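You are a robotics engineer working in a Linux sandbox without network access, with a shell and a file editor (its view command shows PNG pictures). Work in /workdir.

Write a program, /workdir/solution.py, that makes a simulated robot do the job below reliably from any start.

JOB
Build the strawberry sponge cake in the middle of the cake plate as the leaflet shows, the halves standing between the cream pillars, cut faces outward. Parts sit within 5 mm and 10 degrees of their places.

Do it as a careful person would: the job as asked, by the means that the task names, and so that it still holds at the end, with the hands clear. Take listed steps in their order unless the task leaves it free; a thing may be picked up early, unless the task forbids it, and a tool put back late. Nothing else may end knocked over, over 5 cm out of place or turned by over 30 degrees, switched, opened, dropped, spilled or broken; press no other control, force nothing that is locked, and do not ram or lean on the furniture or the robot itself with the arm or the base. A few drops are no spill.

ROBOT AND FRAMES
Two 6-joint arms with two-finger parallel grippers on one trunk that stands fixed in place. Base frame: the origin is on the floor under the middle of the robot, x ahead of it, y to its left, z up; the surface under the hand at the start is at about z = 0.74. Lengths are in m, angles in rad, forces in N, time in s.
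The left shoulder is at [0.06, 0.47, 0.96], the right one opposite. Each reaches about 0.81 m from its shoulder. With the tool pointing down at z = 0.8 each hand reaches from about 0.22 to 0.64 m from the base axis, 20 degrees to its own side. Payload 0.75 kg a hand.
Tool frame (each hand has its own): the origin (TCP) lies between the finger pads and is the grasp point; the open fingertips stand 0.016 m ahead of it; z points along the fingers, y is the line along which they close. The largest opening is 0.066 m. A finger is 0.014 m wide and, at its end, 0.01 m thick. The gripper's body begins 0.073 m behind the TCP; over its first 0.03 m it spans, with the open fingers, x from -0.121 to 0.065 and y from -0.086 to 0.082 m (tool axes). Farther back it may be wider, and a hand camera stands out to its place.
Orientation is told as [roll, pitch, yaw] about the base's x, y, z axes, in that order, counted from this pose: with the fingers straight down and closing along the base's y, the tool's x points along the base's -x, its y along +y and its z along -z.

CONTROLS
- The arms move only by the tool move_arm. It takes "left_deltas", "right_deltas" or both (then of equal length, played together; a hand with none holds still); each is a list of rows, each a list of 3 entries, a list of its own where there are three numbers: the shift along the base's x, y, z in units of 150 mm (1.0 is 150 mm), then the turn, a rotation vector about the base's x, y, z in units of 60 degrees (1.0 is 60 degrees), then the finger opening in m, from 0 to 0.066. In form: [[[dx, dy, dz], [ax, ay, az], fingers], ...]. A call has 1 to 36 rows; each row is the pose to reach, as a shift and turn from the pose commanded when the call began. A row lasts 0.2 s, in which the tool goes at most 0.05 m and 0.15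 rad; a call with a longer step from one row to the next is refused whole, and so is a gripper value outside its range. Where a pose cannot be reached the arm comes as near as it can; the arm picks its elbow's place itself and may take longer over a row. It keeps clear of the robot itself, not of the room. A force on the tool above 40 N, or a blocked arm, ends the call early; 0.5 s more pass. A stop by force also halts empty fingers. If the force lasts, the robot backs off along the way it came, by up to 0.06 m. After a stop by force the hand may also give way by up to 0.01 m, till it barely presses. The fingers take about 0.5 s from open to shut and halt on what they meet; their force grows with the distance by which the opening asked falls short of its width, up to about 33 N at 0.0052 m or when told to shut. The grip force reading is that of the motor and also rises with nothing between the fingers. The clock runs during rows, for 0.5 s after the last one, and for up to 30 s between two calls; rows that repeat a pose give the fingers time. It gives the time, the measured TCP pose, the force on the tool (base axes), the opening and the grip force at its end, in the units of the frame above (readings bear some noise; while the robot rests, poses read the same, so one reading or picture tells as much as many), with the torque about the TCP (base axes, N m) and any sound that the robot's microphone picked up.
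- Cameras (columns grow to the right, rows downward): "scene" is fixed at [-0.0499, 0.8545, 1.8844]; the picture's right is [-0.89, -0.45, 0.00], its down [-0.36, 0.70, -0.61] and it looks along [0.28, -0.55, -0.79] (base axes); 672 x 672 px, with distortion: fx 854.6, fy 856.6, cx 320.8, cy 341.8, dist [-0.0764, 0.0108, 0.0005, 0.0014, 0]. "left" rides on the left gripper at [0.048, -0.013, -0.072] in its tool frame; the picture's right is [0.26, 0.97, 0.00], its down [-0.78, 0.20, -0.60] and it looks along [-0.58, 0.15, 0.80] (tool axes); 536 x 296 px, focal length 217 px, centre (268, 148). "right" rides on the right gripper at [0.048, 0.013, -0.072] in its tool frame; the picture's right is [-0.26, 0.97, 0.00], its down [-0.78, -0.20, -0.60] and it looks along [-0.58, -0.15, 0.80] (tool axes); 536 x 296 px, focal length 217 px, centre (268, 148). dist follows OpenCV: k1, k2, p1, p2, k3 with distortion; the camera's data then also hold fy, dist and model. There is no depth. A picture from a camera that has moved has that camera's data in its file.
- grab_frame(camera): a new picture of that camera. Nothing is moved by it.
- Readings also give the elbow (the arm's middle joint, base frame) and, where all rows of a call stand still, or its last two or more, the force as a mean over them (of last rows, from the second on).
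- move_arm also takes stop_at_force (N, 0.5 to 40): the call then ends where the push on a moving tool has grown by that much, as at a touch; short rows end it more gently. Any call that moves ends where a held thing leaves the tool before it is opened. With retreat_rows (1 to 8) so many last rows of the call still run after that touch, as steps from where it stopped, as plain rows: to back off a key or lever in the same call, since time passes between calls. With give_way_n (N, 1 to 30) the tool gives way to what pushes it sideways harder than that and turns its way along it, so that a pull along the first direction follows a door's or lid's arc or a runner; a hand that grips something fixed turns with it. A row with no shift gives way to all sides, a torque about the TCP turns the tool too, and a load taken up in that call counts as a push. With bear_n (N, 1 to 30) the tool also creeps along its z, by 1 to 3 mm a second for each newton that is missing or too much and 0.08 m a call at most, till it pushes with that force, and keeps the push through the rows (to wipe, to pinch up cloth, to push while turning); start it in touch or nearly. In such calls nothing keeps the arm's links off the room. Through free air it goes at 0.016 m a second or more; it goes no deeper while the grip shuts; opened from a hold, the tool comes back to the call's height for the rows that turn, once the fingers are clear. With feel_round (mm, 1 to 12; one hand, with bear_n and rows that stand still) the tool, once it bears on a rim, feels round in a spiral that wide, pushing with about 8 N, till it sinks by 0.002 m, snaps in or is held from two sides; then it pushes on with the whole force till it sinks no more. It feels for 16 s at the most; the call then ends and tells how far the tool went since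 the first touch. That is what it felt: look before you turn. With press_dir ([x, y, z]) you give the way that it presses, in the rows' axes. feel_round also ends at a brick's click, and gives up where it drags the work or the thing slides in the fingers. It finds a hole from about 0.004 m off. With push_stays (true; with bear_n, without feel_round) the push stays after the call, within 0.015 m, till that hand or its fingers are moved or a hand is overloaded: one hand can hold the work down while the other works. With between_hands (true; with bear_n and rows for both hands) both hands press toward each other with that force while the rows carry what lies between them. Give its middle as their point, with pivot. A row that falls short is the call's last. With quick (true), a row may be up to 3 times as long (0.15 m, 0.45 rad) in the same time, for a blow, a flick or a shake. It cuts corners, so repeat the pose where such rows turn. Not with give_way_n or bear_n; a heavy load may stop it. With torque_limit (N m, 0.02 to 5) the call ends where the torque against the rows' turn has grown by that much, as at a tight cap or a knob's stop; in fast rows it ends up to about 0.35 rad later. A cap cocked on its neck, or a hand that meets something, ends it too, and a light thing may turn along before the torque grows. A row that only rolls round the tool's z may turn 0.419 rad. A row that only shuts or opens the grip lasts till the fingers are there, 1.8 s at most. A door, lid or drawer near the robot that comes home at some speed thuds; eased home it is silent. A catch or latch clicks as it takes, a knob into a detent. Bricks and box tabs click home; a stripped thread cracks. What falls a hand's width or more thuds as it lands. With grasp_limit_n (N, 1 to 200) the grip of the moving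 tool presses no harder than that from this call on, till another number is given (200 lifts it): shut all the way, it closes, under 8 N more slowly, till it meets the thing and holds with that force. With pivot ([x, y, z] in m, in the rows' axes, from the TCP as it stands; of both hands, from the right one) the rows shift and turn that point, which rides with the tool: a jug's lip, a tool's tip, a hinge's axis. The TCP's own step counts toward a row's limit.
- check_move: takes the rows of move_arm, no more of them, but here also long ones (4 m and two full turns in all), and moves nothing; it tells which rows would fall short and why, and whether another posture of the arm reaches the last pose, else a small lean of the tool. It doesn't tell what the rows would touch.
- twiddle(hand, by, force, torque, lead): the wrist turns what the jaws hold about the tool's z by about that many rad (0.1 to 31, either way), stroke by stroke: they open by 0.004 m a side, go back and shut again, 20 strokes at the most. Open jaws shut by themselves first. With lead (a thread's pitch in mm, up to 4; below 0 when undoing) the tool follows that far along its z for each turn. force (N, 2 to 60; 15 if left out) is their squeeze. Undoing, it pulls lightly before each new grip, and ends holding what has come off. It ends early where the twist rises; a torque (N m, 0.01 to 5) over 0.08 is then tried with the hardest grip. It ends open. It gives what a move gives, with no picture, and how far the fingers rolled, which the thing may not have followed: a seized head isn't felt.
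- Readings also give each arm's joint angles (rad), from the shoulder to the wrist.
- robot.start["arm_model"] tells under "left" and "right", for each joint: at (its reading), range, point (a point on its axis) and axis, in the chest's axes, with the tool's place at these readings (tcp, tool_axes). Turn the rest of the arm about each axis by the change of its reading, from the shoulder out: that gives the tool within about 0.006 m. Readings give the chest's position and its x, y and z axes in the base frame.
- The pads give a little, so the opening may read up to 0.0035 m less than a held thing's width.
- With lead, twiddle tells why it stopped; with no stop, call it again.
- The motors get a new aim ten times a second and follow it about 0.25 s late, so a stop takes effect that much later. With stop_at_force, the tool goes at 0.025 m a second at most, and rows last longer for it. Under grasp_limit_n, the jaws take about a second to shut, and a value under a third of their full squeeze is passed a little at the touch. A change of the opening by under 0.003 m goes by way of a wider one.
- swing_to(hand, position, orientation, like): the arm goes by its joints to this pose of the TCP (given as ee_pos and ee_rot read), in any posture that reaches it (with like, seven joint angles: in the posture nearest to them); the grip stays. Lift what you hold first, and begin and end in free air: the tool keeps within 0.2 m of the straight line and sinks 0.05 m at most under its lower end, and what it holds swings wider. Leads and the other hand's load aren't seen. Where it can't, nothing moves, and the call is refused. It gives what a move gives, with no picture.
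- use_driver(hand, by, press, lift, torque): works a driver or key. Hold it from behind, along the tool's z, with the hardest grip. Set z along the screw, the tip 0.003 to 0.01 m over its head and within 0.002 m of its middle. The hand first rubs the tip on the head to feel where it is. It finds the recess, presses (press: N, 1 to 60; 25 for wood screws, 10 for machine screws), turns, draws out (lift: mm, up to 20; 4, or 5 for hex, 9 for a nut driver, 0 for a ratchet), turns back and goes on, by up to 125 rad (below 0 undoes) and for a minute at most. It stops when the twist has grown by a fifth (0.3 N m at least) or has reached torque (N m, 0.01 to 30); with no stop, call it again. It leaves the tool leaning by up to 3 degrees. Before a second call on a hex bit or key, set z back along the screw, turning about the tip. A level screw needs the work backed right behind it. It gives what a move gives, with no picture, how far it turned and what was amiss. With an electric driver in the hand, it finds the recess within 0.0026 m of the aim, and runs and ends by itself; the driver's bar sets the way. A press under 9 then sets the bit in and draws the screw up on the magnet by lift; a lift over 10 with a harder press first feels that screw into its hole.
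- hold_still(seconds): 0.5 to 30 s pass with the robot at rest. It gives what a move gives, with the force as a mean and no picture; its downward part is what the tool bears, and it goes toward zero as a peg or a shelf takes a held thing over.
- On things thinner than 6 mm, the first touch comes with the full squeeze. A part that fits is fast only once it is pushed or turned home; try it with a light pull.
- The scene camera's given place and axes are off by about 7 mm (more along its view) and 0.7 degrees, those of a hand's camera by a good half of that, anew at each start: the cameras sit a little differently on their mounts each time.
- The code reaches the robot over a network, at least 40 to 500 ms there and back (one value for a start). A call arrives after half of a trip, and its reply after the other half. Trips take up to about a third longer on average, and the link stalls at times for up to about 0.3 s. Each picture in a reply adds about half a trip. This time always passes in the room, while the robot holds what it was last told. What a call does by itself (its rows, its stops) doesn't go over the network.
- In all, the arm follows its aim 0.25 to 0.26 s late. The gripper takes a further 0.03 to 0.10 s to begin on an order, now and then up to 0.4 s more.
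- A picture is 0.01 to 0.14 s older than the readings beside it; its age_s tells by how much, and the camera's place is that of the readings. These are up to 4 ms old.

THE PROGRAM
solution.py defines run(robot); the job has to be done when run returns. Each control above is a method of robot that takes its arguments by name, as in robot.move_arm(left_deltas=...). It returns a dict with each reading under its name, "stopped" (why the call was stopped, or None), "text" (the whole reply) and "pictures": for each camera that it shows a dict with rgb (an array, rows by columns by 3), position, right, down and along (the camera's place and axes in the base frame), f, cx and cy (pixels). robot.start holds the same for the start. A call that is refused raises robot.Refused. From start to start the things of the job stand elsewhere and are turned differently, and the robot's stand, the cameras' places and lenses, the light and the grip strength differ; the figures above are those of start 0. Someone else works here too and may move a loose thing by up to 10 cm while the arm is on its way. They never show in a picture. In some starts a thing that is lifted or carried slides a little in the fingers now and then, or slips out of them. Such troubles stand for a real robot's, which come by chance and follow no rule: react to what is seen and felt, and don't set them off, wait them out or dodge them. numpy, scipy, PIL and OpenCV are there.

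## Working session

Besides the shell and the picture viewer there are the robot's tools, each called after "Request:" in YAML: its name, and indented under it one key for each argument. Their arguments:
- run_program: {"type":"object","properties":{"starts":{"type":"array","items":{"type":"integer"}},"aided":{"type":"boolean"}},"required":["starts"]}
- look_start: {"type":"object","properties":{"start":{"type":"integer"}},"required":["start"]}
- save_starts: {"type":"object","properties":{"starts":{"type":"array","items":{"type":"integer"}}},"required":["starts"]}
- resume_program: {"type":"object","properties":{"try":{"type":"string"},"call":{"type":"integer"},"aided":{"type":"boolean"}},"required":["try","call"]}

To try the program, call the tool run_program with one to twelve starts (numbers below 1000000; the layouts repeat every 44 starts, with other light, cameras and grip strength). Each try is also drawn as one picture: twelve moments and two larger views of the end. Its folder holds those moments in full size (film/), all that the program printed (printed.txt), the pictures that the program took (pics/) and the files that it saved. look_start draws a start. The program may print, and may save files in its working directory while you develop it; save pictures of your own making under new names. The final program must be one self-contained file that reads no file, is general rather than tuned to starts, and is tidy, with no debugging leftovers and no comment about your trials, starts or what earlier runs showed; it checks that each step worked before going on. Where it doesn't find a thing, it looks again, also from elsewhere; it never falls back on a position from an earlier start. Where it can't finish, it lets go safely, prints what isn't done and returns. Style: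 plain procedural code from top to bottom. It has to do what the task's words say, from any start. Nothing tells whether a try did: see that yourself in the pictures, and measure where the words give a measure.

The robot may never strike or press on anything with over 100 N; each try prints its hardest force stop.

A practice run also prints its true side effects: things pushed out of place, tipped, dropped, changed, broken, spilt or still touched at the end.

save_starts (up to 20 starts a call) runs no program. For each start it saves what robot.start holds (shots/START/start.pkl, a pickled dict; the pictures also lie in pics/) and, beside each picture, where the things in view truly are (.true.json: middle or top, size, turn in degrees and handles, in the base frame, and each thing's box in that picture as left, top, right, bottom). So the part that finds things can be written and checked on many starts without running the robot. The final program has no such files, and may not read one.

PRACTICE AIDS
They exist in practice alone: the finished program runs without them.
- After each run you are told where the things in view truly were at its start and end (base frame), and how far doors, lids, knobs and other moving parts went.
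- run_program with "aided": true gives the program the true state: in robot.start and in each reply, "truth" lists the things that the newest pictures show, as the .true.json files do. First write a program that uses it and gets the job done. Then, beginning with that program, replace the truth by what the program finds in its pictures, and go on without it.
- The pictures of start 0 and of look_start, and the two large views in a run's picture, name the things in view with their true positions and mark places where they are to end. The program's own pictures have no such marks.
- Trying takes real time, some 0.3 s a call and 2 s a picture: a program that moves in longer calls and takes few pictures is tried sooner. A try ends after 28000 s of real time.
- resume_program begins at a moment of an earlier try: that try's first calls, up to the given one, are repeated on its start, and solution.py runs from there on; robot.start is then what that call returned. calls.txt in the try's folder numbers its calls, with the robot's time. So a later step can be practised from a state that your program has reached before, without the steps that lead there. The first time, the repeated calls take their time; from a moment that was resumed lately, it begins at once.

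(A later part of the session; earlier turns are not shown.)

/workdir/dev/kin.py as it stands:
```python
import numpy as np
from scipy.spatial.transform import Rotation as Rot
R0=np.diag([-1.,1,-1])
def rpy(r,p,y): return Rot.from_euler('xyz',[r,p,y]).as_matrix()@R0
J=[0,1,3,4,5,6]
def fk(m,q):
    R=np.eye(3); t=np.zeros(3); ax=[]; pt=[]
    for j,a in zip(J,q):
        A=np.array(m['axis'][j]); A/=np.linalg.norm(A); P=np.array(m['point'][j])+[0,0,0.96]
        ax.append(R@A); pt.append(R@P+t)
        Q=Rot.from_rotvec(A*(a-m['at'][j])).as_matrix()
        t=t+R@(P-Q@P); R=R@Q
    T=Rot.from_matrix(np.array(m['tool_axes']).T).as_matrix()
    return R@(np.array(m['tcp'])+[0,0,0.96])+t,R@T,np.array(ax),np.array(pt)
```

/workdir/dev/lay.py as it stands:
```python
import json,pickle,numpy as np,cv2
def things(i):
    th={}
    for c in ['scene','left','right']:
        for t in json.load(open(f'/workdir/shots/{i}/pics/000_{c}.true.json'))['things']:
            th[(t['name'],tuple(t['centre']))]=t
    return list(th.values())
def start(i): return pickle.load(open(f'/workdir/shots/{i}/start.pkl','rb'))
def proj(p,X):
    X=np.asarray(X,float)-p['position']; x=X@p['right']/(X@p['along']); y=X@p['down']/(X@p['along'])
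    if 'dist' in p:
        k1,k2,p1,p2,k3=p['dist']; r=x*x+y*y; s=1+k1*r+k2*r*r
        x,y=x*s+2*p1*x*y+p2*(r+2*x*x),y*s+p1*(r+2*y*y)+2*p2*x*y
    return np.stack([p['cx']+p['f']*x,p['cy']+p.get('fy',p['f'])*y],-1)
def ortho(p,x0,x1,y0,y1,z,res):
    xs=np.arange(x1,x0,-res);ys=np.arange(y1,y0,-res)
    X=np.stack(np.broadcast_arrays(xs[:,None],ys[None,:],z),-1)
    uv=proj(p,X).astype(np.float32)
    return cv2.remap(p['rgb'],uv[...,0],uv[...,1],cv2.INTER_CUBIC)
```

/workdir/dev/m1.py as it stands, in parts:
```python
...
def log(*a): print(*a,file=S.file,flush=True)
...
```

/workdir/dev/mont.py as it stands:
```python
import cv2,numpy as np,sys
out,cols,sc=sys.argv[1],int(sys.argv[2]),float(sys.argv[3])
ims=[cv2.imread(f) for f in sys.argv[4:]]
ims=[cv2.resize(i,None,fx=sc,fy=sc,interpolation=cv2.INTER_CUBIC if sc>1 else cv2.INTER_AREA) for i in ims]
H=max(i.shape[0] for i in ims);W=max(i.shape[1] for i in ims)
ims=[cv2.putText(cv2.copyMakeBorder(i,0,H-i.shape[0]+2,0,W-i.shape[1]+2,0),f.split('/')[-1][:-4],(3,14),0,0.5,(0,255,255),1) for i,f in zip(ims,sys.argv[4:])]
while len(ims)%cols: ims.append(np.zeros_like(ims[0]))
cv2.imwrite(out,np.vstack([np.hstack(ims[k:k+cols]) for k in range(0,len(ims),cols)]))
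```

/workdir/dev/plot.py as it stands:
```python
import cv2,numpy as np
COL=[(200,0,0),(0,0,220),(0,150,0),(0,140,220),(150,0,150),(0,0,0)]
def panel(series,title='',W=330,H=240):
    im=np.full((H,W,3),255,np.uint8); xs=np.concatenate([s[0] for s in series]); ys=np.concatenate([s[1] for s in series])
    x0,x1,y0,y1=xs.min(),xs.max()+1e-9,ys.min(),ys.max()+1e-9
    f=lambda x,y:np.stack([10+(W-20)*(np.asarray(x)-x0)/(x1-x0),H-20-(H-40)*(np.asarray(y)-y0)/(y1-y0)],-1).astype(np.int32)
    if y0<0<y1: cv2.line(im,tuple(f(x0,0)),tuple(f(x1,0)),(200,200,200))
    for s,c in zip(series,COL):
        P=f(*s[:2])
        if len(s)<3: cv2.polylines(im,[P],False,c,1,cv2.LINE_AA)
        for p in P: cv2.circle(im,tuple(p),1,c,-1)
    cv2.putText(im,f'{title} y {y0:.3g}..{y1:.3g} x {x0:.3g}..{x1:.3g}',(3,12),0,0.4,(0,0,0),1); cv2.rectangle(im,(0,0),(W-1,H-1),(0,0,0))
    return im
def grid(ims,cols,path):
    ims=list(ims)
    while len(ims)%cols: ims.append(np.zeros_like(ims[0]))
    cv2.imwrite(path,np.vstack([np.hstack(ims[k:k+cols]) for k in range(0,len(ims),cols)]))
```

View /workdir/view/a.png

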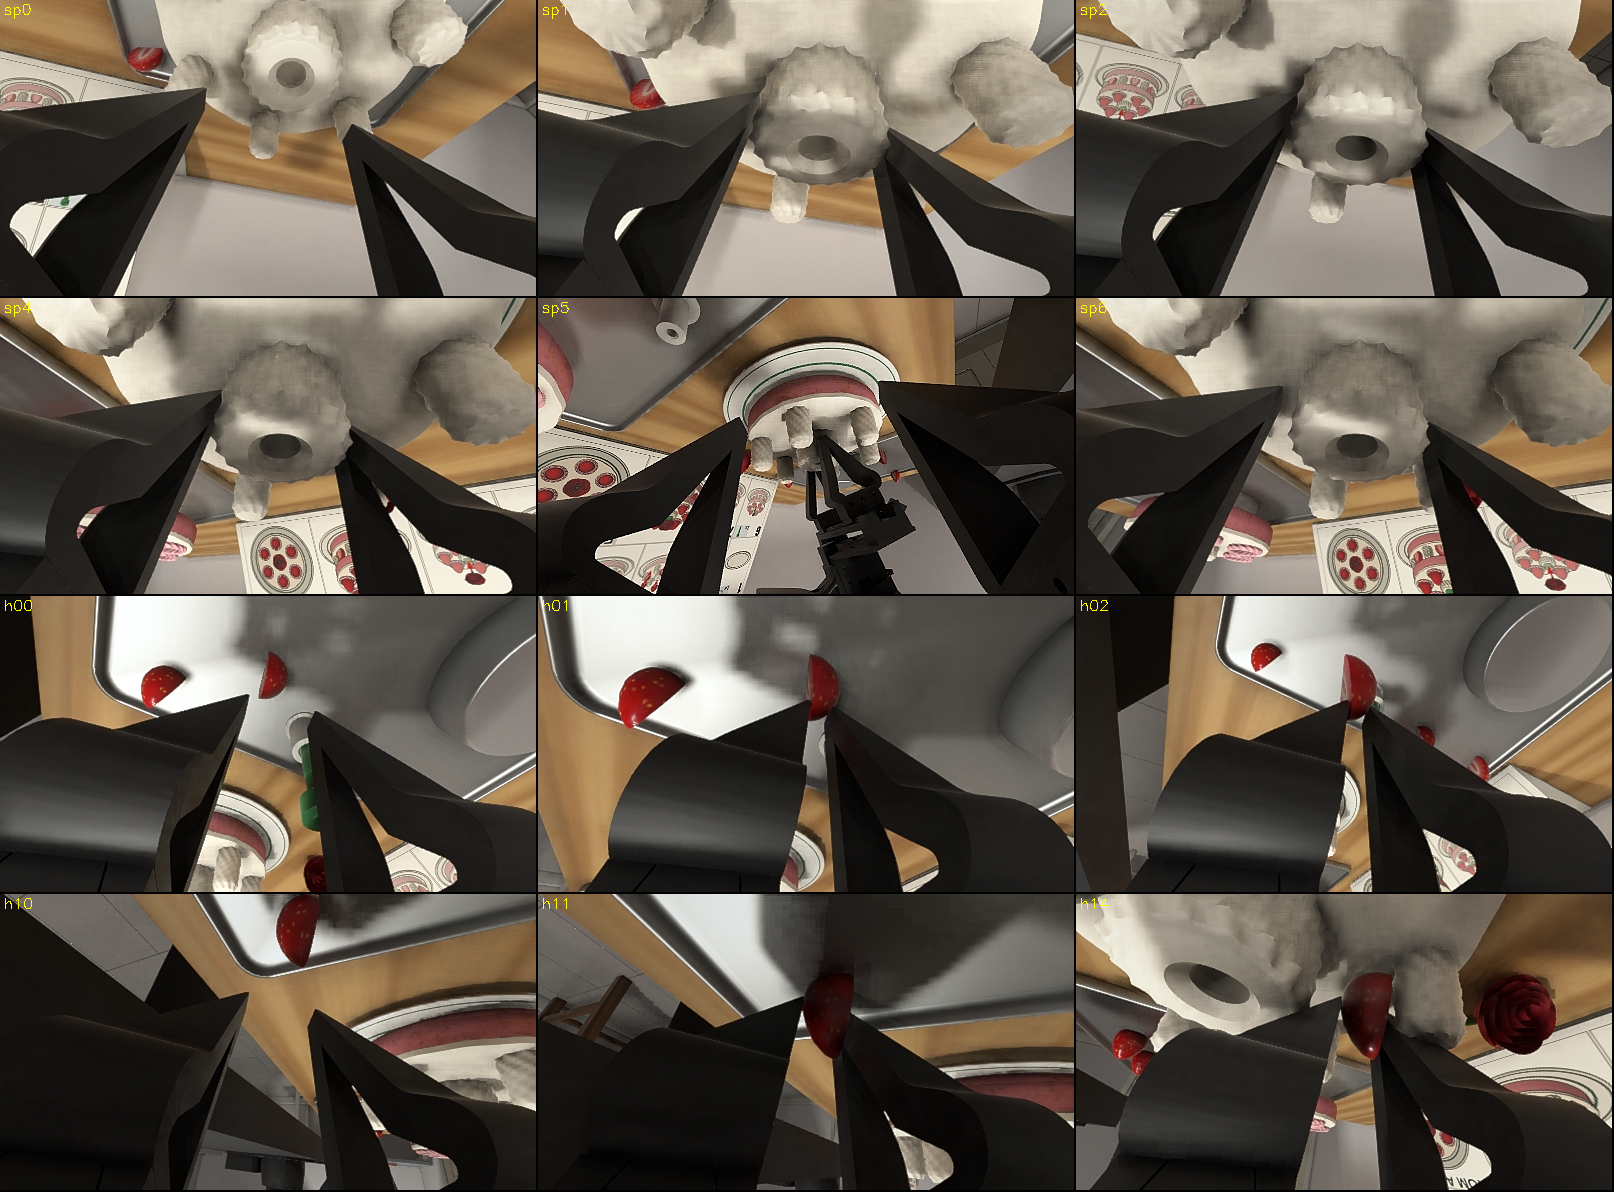

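```bash
cd /workdir && cut -c1-110 runs/011_start49/log.txt | tail -24 | grep -v "move\|fix"; echo; cut -c1-110 runs/011_start93/log.txt | grep -v fix | sed 's/, \[0.0[0-9]*, 0.0[0-9]*, 0.0[0-9]*\]//'; python dev/mont.py view/a.png 3 1.0 runs/011_start93/{sp0,sp4,sp5,b00,b04,b05,b10,b14,b15,pk0,pk1,pk4,pk5,pk6,pk7}.png
```

```text
 grip 0 0.0139 27.8 None
TRUE strawberry half ([0.355, 0.438, 0.76], -46.0, 1, [0.016, 0.028, 0.032], [0.744, 0.776])
TRUE strawberry half ([0.35, 0.439, 0.874], -47.0, 1, [0.016, 0.028, 0.032], [0.858, 0.89])
w 0.0139
TRUE strawberry half ([0.308, 0.014, 0.876], -162.0, 1, [0.016, 0.028, 0.032], [0.86, 0.892])
TRUE strawberry half ([0.308, 0.014, 0.876], -162.0, 1, [0.016, 0.028, 0.032], [0.86, 0.892])
w 0.0139
 grip 0.03 0.0298 0.1 None
TRUE strawberry half ([0.308, 0.014, 0.83], -162.0, 0, [0.016, 0.028, 0.032], [0.814, 0.845])
TRUE strawberry half ([0.308, 0.014, 0.83], -162.0, 0, [0.016, 0.028, 0.032], [0.814, 0.845])
WANT [np.float64(0.3100444504226559), np.float64(-0.0035291427061512597), 0.789] -165

 move left [300. 150. 860.] err [-1.3 -0.4 -2.6] [ 0.3  0.  -0.1] F [ 1. -1. -0.]
 move right [ 465. -261.  900.] err [ 2.   0.7 -4.2] [-0.1  0.1 -0.2] F [ 5.  3. -4.]
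 move right [ 465. -261.  869.] err [-1.2 -0.5  2.3] [-0.1  0.1 -0. ] F [1. 0. 0.]
 move right [ 465. -261.  831.] err [-0.1  0.4 -0.6] [ 0.2 -0.1 -0.1] F [5. 3. 0.]
 move right [ 465. -261.  819.] err [-1.9 -1.3  0.5] [-0.4  0.1  0.1] F [-6. -5.  1.]
 grip 0 0.0395 26.7 None
TRUE nested sponge ([0.466, -0.261, 0.797], -90.0, 0, [0.16, 0.158, 0.046], [0.774, 0.82])
 move right [ 465. -261.  900.] err [-1.9 -0.3 -5.5] [-0.5  0.7 -0. ] F [ 2.  3. -6.]
TRUE nested sponge ([0.465, -0.261, 0.872], -90.0, 1, [0.16, 0.158, 0.046], [0.848, 0.897])
w 0.0395
 move right [367.  12. 900.] err [-1.2  0.9  2.8] [0.5 0.5 0.2] F [-2. -4. -2.]
 move right [367.  12. 803.] err [ 1.9 -1.  -0.8] [-0.  -0.3 -0.1] F [-1. -0. -2.]
TRUE nested sponge ([0.368, 0.015, 0.78], -31.0, 1, [0.16, 0.158, 0.046], [0.756, 0.804])
 move right [367.  12. 791.] err [0.5 1.1 3.9] [ 0.2 -0.3  0.3] F [-6. -9. -0.]
TRUE nested sponge ([0.368, 0.016, 0.773], -30.0, 0, [0.16, 0.158, 0.046], [0.75, 0.796])
w 0.0395
 grip 0.06 0.0597 0.1 None
TRUE nested sponge ([0.368, 0.016, 0.773], -30.0, 0, [0.16, 0.158, 0.046], [0.75, 0.796])
 move right [367.  12. 841.] err [-0.1  1.3 -2.1] [ 0.  -0.1  0.1] F [ 2.  4. -2.]
 move right [367.  12. 900.] err [-0.2 -0.1 -1.7] [-0.1  0.1 -0.1] F [ 2.  0. -4.]
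TRUE nested sponge ([0.368, 0.016, 0.773], -30.0, 0, [0.16, 0.158, 0.046], [0.75, 0.796])
 move right [ 265. -355.  860.] err [0.6 1.1 5.9] [ 0.2 -0.9  0.2] F [ 1.  2. -2.]
 move right [ 265. -355.  812.] err [-3.  -0.4 -2.4] [-0.4  0.8 -0. ] F [-0. -1. -1.]
 move right [ 265. -355.  774.] err [ 1.4  1.  -0.5] [ 0.1 -0.2 -0. ] F [2. 0. 1.]
 move right [ 265. -355.  762.] err [-0.7 -0.7 -0.8] [-0.2  0.3  0.1] F [-2. -1. -0.]
 grip 0 0.0274 6.8 None
TRUE hulled strawberry ([0.266, -0.354, 0.76], -90.0, 0, [0.744, 0.776])
 move right [ 265. -355.  860.] err [ 0.5 -0.2  2.2] [-0.  -0.1 -0.2] F [ 4.  2. -2.]
TRUE hulled strawberry ([0.266, -0.354, 0.862], -90.0, 1, [0.846, 0.878])
w 0.0274
 move right [416.  43. 860.] err [-19.6 -26.4 -11.7] [-0.3  0.2  0. ] F [12. 17. -1.]
 move right [416.  43. 800.] err [-11.6 -20.7   6.7] [ 0.8 -0.6 -0.1] F [ -7. -10.  -0.]
TRUE hulled strawberry ([0.403, 0.023, 0.802], -30.0, 3, [0.785, 0.818])
 move right [416.  43. 788.] err [-13.  -17.7   5. ] [ 0.8 -0.7  0.3] F [-5. -8.  6.]
TRUE hulled strawberry ([0.402, 0.027, 0.801], -33.0, 12, [0.782, 0.82])
w 0.0275
 grip 0.045 0.0446 0.1 None
TRUE hulled strawberry ([0.397, 0.03, 0.799], -36.0, 25, [0.778, 0.82])
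 move right [416.  43. 838.] err [-24.4 -24.6 -20.1] [-1.5  1.2  0.2] F [14. 21. -2.]
 move right [416.  43. 860.] err [-21.4 -24.6  -7.5] [-0.2 -0.   0.2] F [15. 22. -2.]
TRUE hulled strawberry ([0.392, 0.025, 0.799], -35.0, 24, [0.778, 0.82])
WANT [np.float64(0.41606440991003635), np.float64(0.04375), 0.789] 30
 move right [ 332. -224.  860.] err [1.8 2.1 7.1] [ 0.7 -0.2  0.1] F [ 5.  2. -3.]
 move right [ 332. -224.  810.] err [-3.  -1.8 -2.6] [-0.3  0.8  0. ] F [-2. -1. -1.]
 move right [ 332. -224.  772.] err [1.7 0.2 1.9] [ 0.  -0.6  0.3] F [-2. -1.  2.]
 move right [ 332. -224.  760.] err [-1.1 -0.3 -1.2] [-0.1  0.  -0.2] F [-2.  0. -2.]
 grip 0 0.0262 26.8 None
TRUE hulled strawberry ([0.331, -0.224, 0.76], 145.0, 0, [0.744, 0.776])
 move right [ 332. -224.  860.] err [ 1.5  0.4 -0.1] [-0.2  0.1 -0.4] F [ 0.  1. -5.]
TRUE hulled strawberry ([0.333, -0.224, 0.861], 144.0, 1, [0.846, 0.877])
w 0.0262
 move right [367.  72. 860.] err [-3.2 -0.1  1. ] [-0.2 -0.   0.3] F [-4. -8. -1.]
 move right [367.  72. 798.] err [3.1 0.8 1.6] [ 0.5 -0.2  0. ] F [-2. -4.  2.]
TRUE hulled strawberry ([0.366, 0.072, 0.802], 115.0, 1, [0.786, 0.818])
 move right [367.  72. 786.] err [ 2.6  4.7 13.3] [ 1.  -0.8  0.2] F [-1. -0. 10.]
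TRUE hulled strawberry ([0.368, 0.077, 0.802], 115.0, 1, [0.786, 0.818])
w 0.0262
 grip 0.045 0.0451 0.1 None
TRUE hulled strawberry ([0.365, 0.081, 0.799], 114.0, 20, [0.778, 0.819])
 move right [367.  72. 836.] err [ -6.1  -5.9 -20.5] [-2.   1.5 -0.1] F [ 1.  1. -4.]
 move right [367.  72. 860.] err [-3.2 -1.1 -2.2] [-0.7  0.2  0.3] F [ 3.  6. -4.]
TRUE hulled strawberry ([0.365, 0.081, 0.799], 114.0, 20, [0.778, 0.819])
WANT [np.float64(0.368), np.float64(0.07150000000000001), 0.787] 90
 move right [ 300. -150.  860.] err [1.1 1.4 3.8] [0.4 0.1 0.1] F [ 2.  3. -2.]
 move left [300. 200. 950.] err [0.3 0.9 0.2] [-0.1 -0.1 -0.1] F [ 1.  0. -1.]
 move left [384. 216. 900.] err [ 1.4  1.8 -0.5] [0.  0.1 0.7] F [-3.  3. -3.]
 move left [384. 216. 879.] err [-0.8 -3.   1.4] [-0.   0.  -0.4] F [ 1. -1. -0.]
 move left [384. 216. 841.] err [ 0.3  1.5 -1.3] [0.1 0.  0.3] F [-1.  2. -2.]
 move left [384. 216. 829.] err [ 0.1  1.5 -1. ] [ 0.2 -0.   0.3] F [-2.  1. -1.]
 grip 0 0.0203 13.2 None
TRUE flower pick ([0.384, 0.216, 0.787], -90.0, 2, [0.746, 0.828])
 move left [384. 216. 900.] err [ 0.9 -0.6 -1. ] [ 0.2 -0.1 -0. ] F [ 4. -3. -3.]
TRUE flower pick ([0.385, 0.214, 0.858], -90.0, 3, [0.817, 0.9])
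w 0.0202
 move left [369.  17. 900.] err [-1.2  0.4  2.2] [-0.1  0.3  0. ] F [-5.  6. -1.]
 move left [369.  17. 823.] err [-2.2 -5.3  7.4] [-1.2 -0.2 -0.1] F [-3.  4.  6.]
TRUE flower pick ([0.365, 0.014, 0.791], -98.0, 2, [0.749, 0.832])
 move left [369.  17. 811.] err [-0.1 -2.   0.6] [-0.2 -0.2 -0.2] F [-0. -4. 10.]
TRUE flower pick ([0.366, 0.015, 0.791], -97.0, 3, [0.749, 0.832])
w 0.0198
 grip 0.04 0.0392 0.0 None
TRUE flower pick ([0.368, 0.015, 0.791], -97.0, 3, [0.749, 0.833])
 move left [369.  17. 861.] err [  4.4  11.  -15. ] [1.4 0.8 0.8] F [  8. -11.  -3.]
 move left [369.  17. 900.] err [-0.7  2.8 -1.1] [ 0.4  0.2 -0. ] F [-1.  1. -4.]
TRUE flower pick ([0.368, 0.017, 0.791], -97.0, 3, [0.749, 0.833])
```

View /workdir/view/a.png

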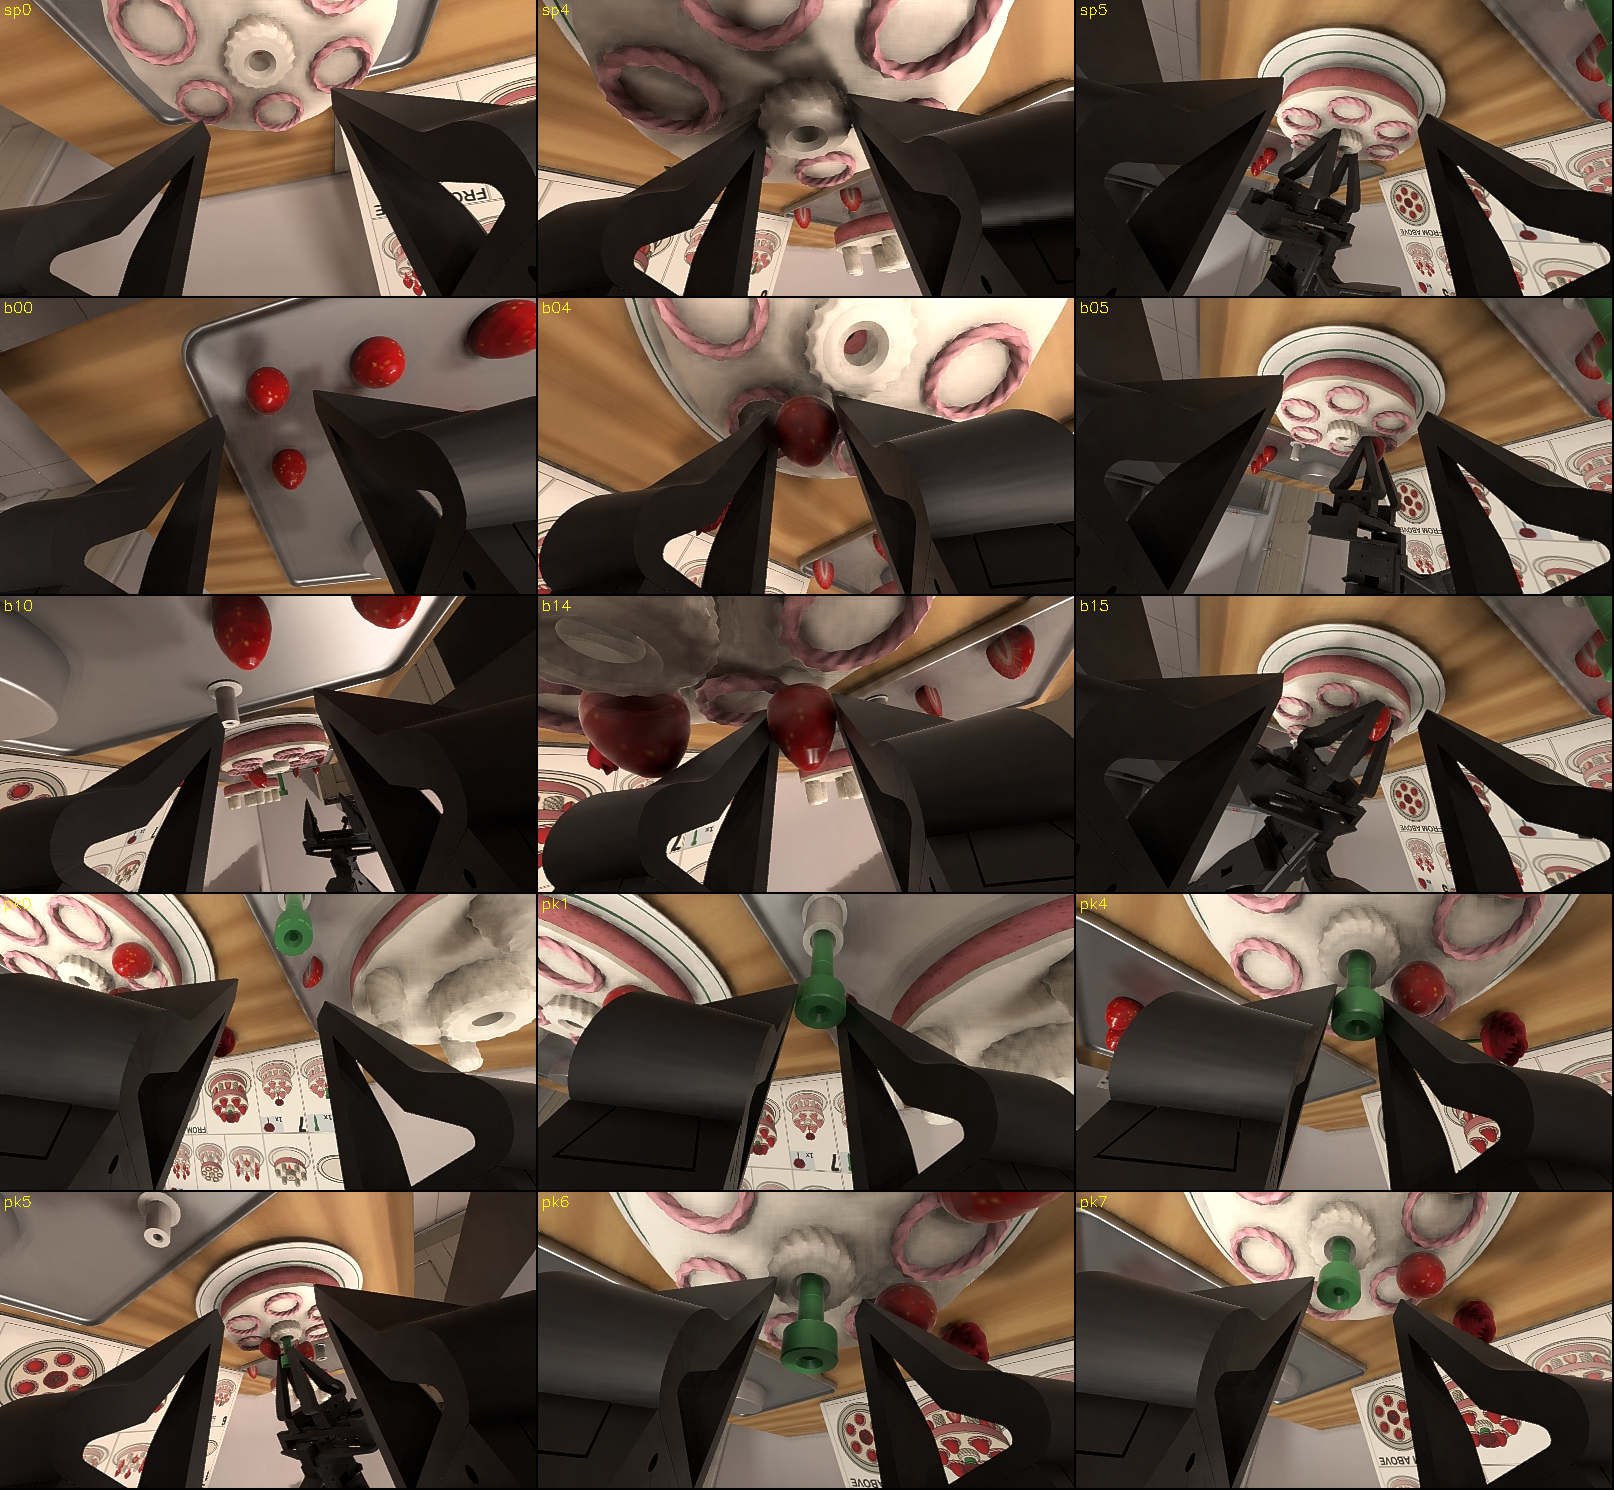

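```bash
cd /workdir && cat > dev/p5.py <<'E'
import sys; sys.path.insert(0,'dev')
from plot import *
import pickle
out=pickle.load(open('runs/011_start5/out.pkl','rb')); ims=[]
A=[r for k in out for r in out[k]]; t=np.arange(len(A))
cz=np.cumsum([{'a':-1,'b':-1,'c':-.1,'d':-1,'e':0,'f':-3}[k] for k in out for r in out[k]])
for h in ('left','right'):
    P=np.array([r[h+'_ee_pos'] for r in A])*1e3; P-=P[0]; P[:,2]-=cz; E=np.degrees([r[h+'_ee_rot'] for r in A]); E-=E[0]; F=np.array([r[h+'_contact_force'] for r in A])
    ims+=[panel([(t,P[:,j])],f'{h} p{j}',500,200) for j in range(3)]+[panel([(t,E[:,j]) for j in range(3)],f'{h} rot',500,200),panel([(t,F[:,j]) for j in range(3)],f'{h} F',500,200),panel([(t[1:],np.diff([r['clock'] for r in A]))],'dt',500,200)]
grid(ims,3,'view/a.png')
E
python dev/p5.py; python dev/mont.py view/b.png 3 1.0 runs/011_start5/{rose0,rose1,rose2,rose3,rose4,rose5,rose6,pick0,pick1,half0,half1,half2,half3,leaf2,leaf3}.png
```

```text
(no output)
```

View /workdir/view/a.png

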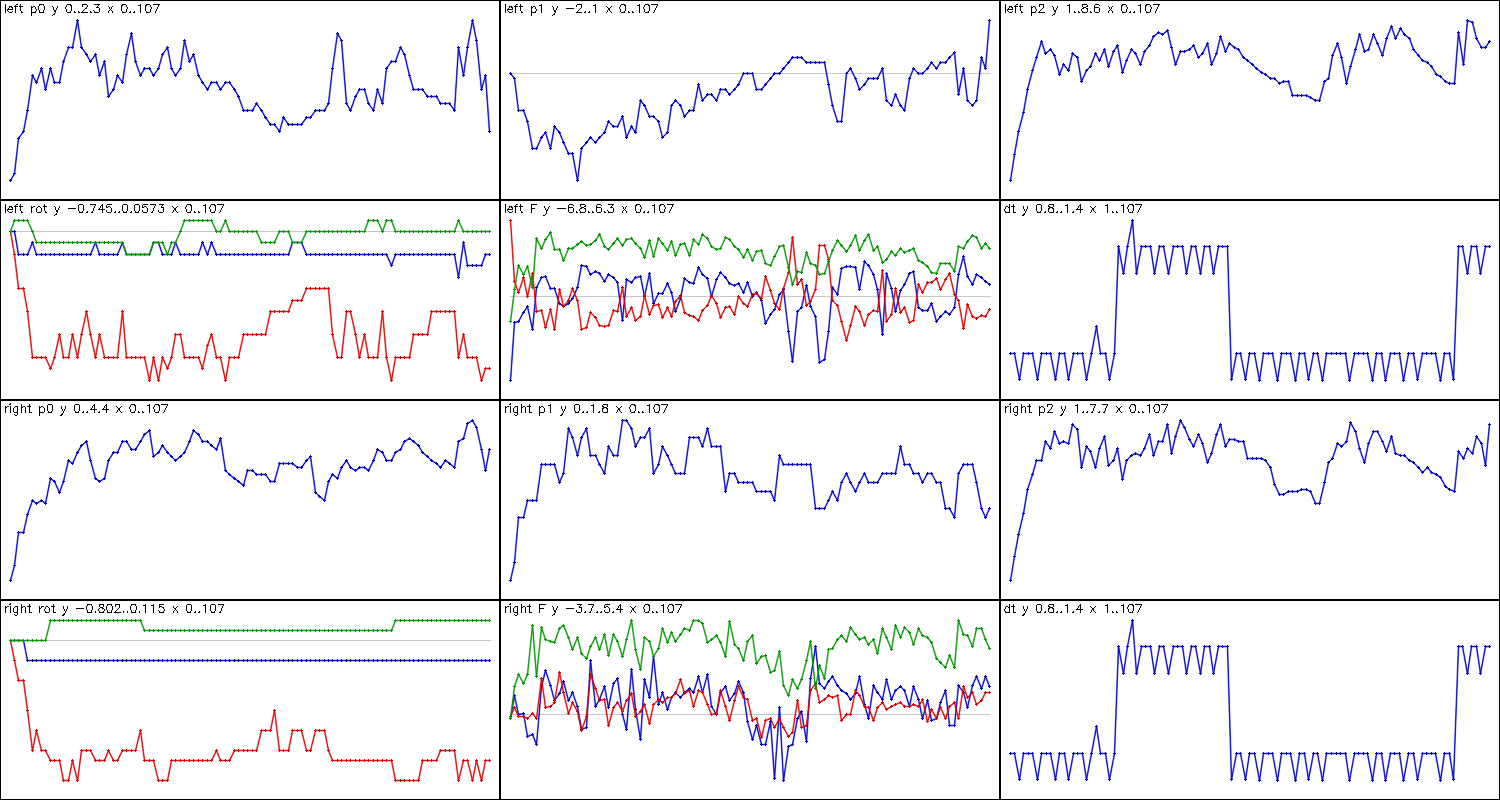

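View /workdir/view/b.png

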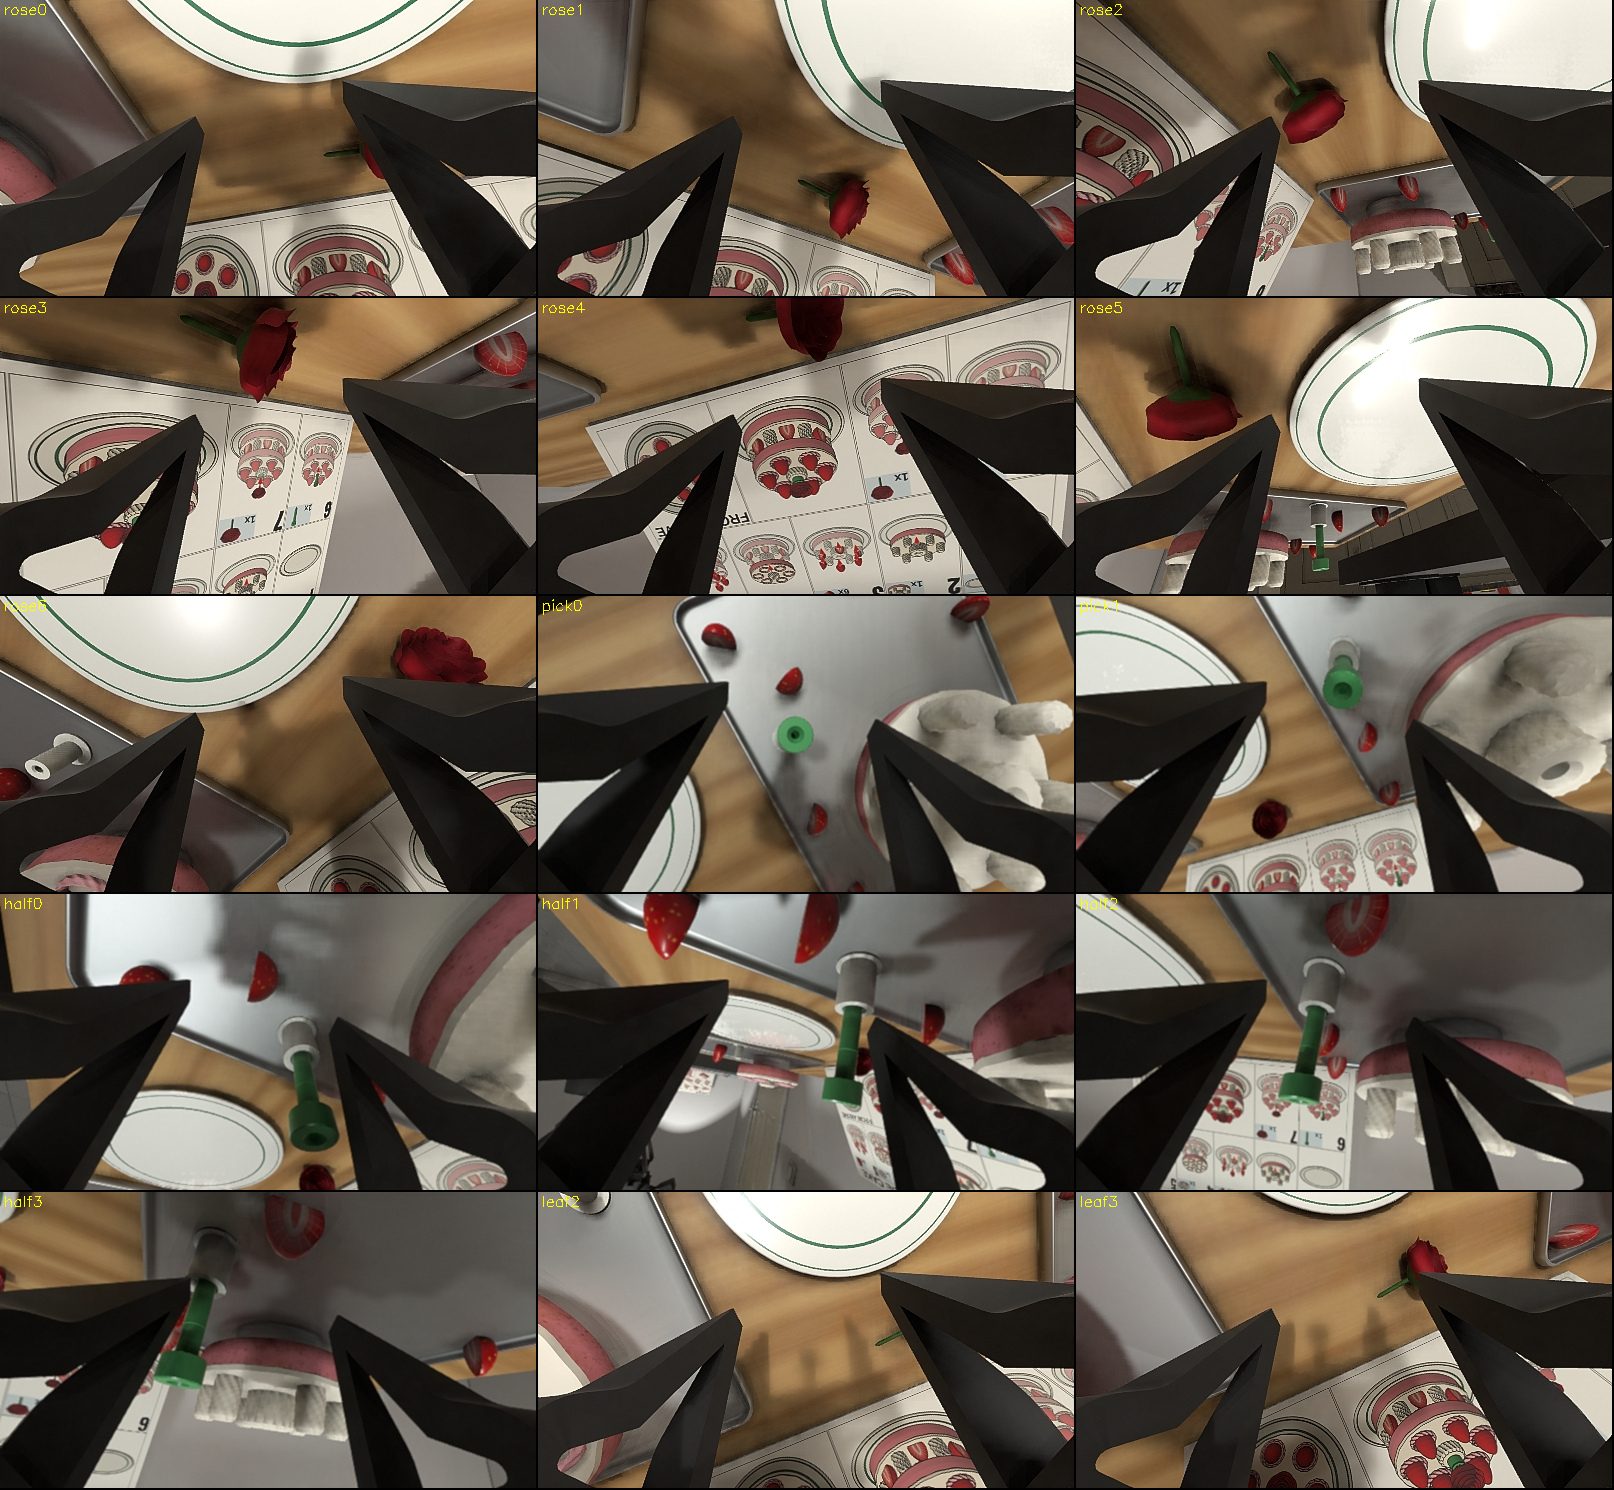

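```bash
cd /workdir && cat dev/c2.py dev/c3.py | cut -c1-260; python - <<'E'
import sys,pickle,glob
sys.path.insert(0,'dev')
from lay import *
seen=set()
for i in range(34):
    T=things(i); pil=[t for t in T if t['name']=='pillared sponge']; ne=[t for t in T if t['name']=='nested sponge']
    for t in T:
        if not any(k in t['name'] for k in ('half','hulled','sponge','plate','pick','rose')): print(i,t['name'],t['centre'],t['size'],t['yaw'],pil and pil[0]['centre'],ne and ne[0]['centre'])
for f in glob.glob('runs/011*/log.pkl')+glob.glob('runs/006*/log.pkl'):
    for c,n,r in pickle.load(open(f,'rb'))[1]:
        for t in r.get('truth',[]):
            if not any(k in t['name'] for k in ('half','hulled','sponge','plate','pick','rose')) and t['name'] not in seen: seen.add(t['name']); print(t)
E
```

```text
import sys; sys.path.insert(0,'dev')
from lay import *
from scipy.spatial.transform import Rotation as Rot
from scipy.optimize import least_squares
from scipy.ndimage import map_coordinates as mc
def chroma(rgb):
    L=np.log(rgb.astype(np.float32)+12)
    return L[...,0]-L[...,1]+0.6*(L[...,2]-L[...,1])
def cam(p,x):
    R=Rot.from_rotvec(x[3:6]).as_matrix()
    return dict(p,position=p['position']+x[:3],right=R@p['right'],down=R@p['down'],along=R@p['along'])
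def ring(c,r,z,n):
    a=np.arange(n)*2*np.pi/n
    return np.stack([c[0]+r*np.cos(a),c[1]+r*np.sin(a),z+0*a],-1),np.stack([-np.sin(a),np.cos(a),0*a],-1)
def model(g):
    out=[ring(g[0:2],g[2],g[3],90),ring(g[0:2],g[4],g[5],90)]
    for k in range(6):
        a=g[8]+k*np.pi/3
        out.append(ring(g[6:8]+g[9]*np.array([np.cos(a),np.sin(a)]),g[10],g[11],20))
    return np.vstack([o[0] for o in out]),np.vstack([o[1] for o in out])
KIND=np.array([0]*90+[1]*90+[2]*120)
def fingers(log,h):
    m=np.max([r['pictures'][c]['rgb'].max(2) for c,n,r in log if c==h and n is None],0)
    m=np.percentile([r['pictures'][c]['rgb'].max(2) for c,n,r in log if c==h and n is None],80,axis=0)
    return cv2.dilate((m<75).astype(np.uint8),np.ones((7,7),np.uint8))>0
def match(p,q,g,rng,mask):
    X,T=model(g); u=proj(q,X); t=proj(q,X+T*1e-4)-u; t/=np.linalg.norm(t,axis=1)[:,None]; n=t[:,::-1]*[1,-1]
    s=np.arange(-rng-4,rng+4.01,0.25); P=u[:,None]+n[:,None]*s[None,:,None]
    ch=chroma(p['rgb']); gr=np.log(p['rgb'][...,0]+20.)
    f=np.where((KIND==2)[:,None],mc(ch,[P[...,1],P[...,0]],order=1),-mc(gr,[P[...,1],P[...,0]],order=1))
    from scipy.ndimage import gaussian_filter1d as gf
    r=np.where((KIND==2)[:,None],gf(f,8,axis=1)-gf(f,24,axis=1),gf(f,3,axis=1)-0.5*(np.roll(gf(f,3,axis=1),12,1)+np.roll(gf(f,3,axis=1),-12,1))-0.5*abs(np.roll(gf(f,3,axis=1),12,1)-np.roll(gf(f,3,axis=1),-12,1)))[:,16:-16]
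    k=r.argmax(1); d=s[16:-16][k]; v=r.max(1)
    U=u+n*d[:,None]
    ok=(v>0.04)&(k>0)&(k<r.shape[1]-1)&(U[:,0]>4)&(U[:,0]<531)&(U[:,1]>4)&(U[:,1]<291)&((X-q['position'])@q['along']>0.03)
    ok&=~mask[np.clip(U[:,1],0,295).astype(int),np.clip(U[:,0],0,535).astype(int)]
    return ok,U,n
def blobs(p,mask):
    m=(chroma(p['rgb'])>0.9).astype(np.uint8); m=cv2.morphologyEx(m,cv2.MORPH_CLOSE,np.ones((3,3),np.uint8))
    cs=cv2.findContours(m,cv2.RETR_EXTERNAL,cv2.CHAIN_APPROX_NONE)[0]; o=[]
    for c in cs:
        M=cv2.moments(c)
        if M['m00']>60 and c[:,0].min()>1 and c[:,0,0].max()<534 and c[:,0,1].max()<294 and not mask[c[:,0,1],c[:,0,0]].any() and M['m00']>0.92*cv2.contourArea(cv2.convexHull(c)): o.append([M['m10']/M['m00'],M['m01']/M['m00'],M['m00']])
    return np.array(o).reshape(-1,3)
def fitone(p,g,B,mask,x0=None):
    x=np.zeros(6) if x0 is None else x0.copy()
    bl=blobs(p,mask)
    for rng in ((12,9,6,4,3,2,2) if x0 is None else (3,2)):
        q=cam(p,x); ok,U,n=match(p,q,g,rng,mask)
        if rng>4: ok&=KIND!=1
        ub=proj(q,B); pr=[]
        for i,u in enumerate(ub):
            if len(bl):
                j=np.linalg.norm(bl[:,:2]-u,axis=1).argmin(); z=(B[i]-q['position'])@q['along']; dist=np.linalg.norm(B[i]-q['position'])
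                if z>0 and np.linalg.norm(bl[j,:2]-u)<rng*1.5 and 0.7<bl[j,2]/(np.pi*(0.014*217)**2*dist/z**3)<1.3: pr.append((i,j))
        pr=np.array(pr,int).reshape(-1,2); X=model(g)[0]
        def res(x):
            q=cam(p,x)
            return np.r_[((proj(q,X[ok])-U[ok])*n[ok]).sum(1),2*(proj(q,B[pr[:,0]])-bl[pr[:,1],:2]).ravel(),x[:3]/0.02,x[3:]/0.1]
        s=least_squares(res,x,loss='soft_l1' if rng>3 else 'cauchy',f_scale=rng/4); x=s.x
    C=np.linalg.inv(s.jac.T@s.jac)
    return x,(ok,U,n,pr,bl),np.sqrt(np.diag(C))*0.5,np.median(abs(s.fun))
if __name__=='__main__':
  g=np.array([.367,.014,.084,.746,.105,.75,.465,-.261,0,.057,.018,.806])
  for run in ('006_start5','006_start49','006_start93'):
    st,log=pickle.load(open(f'runs/{run}/log.pkl','rb'))
    B=np.array([t['centre'] for t in st['truth'] if 'hull' in t['name']])-[0,0,0.002]
    masks={h:fingers(log,h) for h in ('left','right')}
    L=[(c,r) for c,n,r in log if n is None]; xs=[None]*len(L)
    for it in range(3):
        F=[fitone(r['pictures'][c],g,B,masks[c],None if it<2 else x) for (c,r),x in zip(L,xs)]; xs=[f[0] for f in F]
        good=[i for i,f in enumerate(F) if f[2][:3].max()<0.001 and f[3]<0.5][:25]
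        free=[2,3,4,8,9,10,11]
        def res(v):
            gg=g.copy(); gg[free]=v[:7]; X=model(gg)[0]; o=[]
            for k,i in enumerate(good):
                c,r=L[i]; q=cam(r['pictures'][c],v[7+6*k:13+6*k]); ok,U,n,pr,bl=F[i][1]
                o+=[((proj(q,X[ok])-U[ok])*n[ok]).sum(1),2*(proj(q,B[pr[:,0]])-bl[pr[:,1],:2]).ravel()]
            return np.concatenate(o)
        s=least_squares(res,np.r_[g[free],np.concatenate([xs[i] for i in good])],loss='cauchy',f_scale=0.7,x_scale='jac',max_nfev=8)
        g[free]=s.x[:7]; print(run,len(good),np.round(g,4),np.median(abs(s.fun)))
    pickle.dump([(c,r['state'],{k:v for k,v in r['pictures'][c].items() if k!='rgb'},f[0],f[2],f[3]) for (c,r),f in zip(L,F)],open(f'dev/cal_{run}.pkl','wb'))
import sys,pickle; sys.path.insert(0,'dev')
from kin import *
np.set_printoptions(precision=2,suppress=True,linewidth=170)
for run in ('006_start5','006_start49','006_start93'):
    D=pickle.load(open(f'dev/cal_{run}.pkl','rb')); st=pickle.load(open(f'runs/{run}/log.pkl','rb'))[0]
    for h in ('right','left'):
        rows=[];Y=[];W=[];Q=[];G=[]
        for c,s,p,x,sd,med in D:
            if c!=h or sd[:3].max()>0.0015 or med>0.45: continue
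            q=np.array(s[h+'_joint angles'])[J]; t,R,ax,pt=fk(st['arm_model'][h],q)
            Jc=np.vstack([np.cross(ax,p['position']-pt).T,ax.T])
            M=np.zeros((6,6)); M[:3,:3]=R; M[3:,3:]=R
            # gravity torque
            com=[(pt[1]+pt[2])/2,(pt[2]+pt[4])/2,pt[4]+0.1*R[:,2]-0.02*R[:,0]]; ms=[0.8,0.8,1.0]
            tau=np.array([sum(np.cross(cm-pt[j],[0,0,-9.8*mm])@ax[j] for cm,mm,f in zip(com,ms,(1,2,5)) if j<=f) for j in range(6)])
            rows.append((Jc,M,tau)); Y.append(x); W.append(1/(sd+[3e-4]*3+0) if 0 else 1/(sd+np.array([3e-4]*3+[1e-3]*3))); Q.append(q)
        Y=np.array(Y);W=np.array(W)
        print(run,h,len(Y),'raw rms mm',Y[:,:3].std(0)*1e3,Y[:,:3].mean(0)*1e3,'deg',np.degrees(np.sqrt((Y[:,3:]**2).mean(0))))
        for name,f,pri in (('off',lambda r:np.hstack([r[0],r[1]]),[.05]*6+[.004]*3+[.007]*3),('flex',lambda r:np.hstack([r[0],r[1],r[0]*r[2]]),[.05]*6+[.004]*3+[.007]*3+[.1]*6)):
            A=np.array([f(r) for r in rows]); w=W.copy()
            for it in range(5):
                v=np.linalg.lstsq(np.vstack([(A*w[...,None]).reshape(-1,A.shape[2]),np.diag(1/np.array(pri))]),np.r_[(Y*w).ravel(),np.zeros(len(pri))],rcond=None)[0]
                E=Y-A@v; w=W/np.sqrt(1+((E*W)**2).mean(1,keepdims=True)/4)
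            print('  ',name,'q',np.degrees(v[:6]),'mount',v[6:9]*1e3,np.degrees(v[9:12]),np.degrees(v[12:]),'\n      res',np.median(abs(E[:,:3]),0)*1480,np.degrees(np.median(abs(E[:,3:]),0))*1.48)
        if run=='006_start49' and h=='right':
            for r,e,q in zip(rows,E,Q): print(q,e[:3]*1e3,np.degrees(np.linalg.solve(r[0],e)),r[2][1:])
{'name': 'topping tray', 'centre': [0.39, -0.261, 0.757], 'size': [0.28, 0.34, 0.034], 'yaw': -90.0, 'tilt': 0, 'foot_top_z': [0.74, 0.774]}
{'name': 'filling tray', 'centre': [0.41, 0.315, 0.757], 'size': [0.28, 0.34, 0.034], 'yaw': -90.0, 'tilt': 0, 'foot_top_z': [0.74, 0.774]}
{'name': 'cake leaflet', 'centre': [0.692, 0.01, 0.873], 'size': [0.42, 0.193, 0.265], 'yaw': -90.0, 'tilt': 0, 'foot_top_z': [0.74, 1.005]}
```

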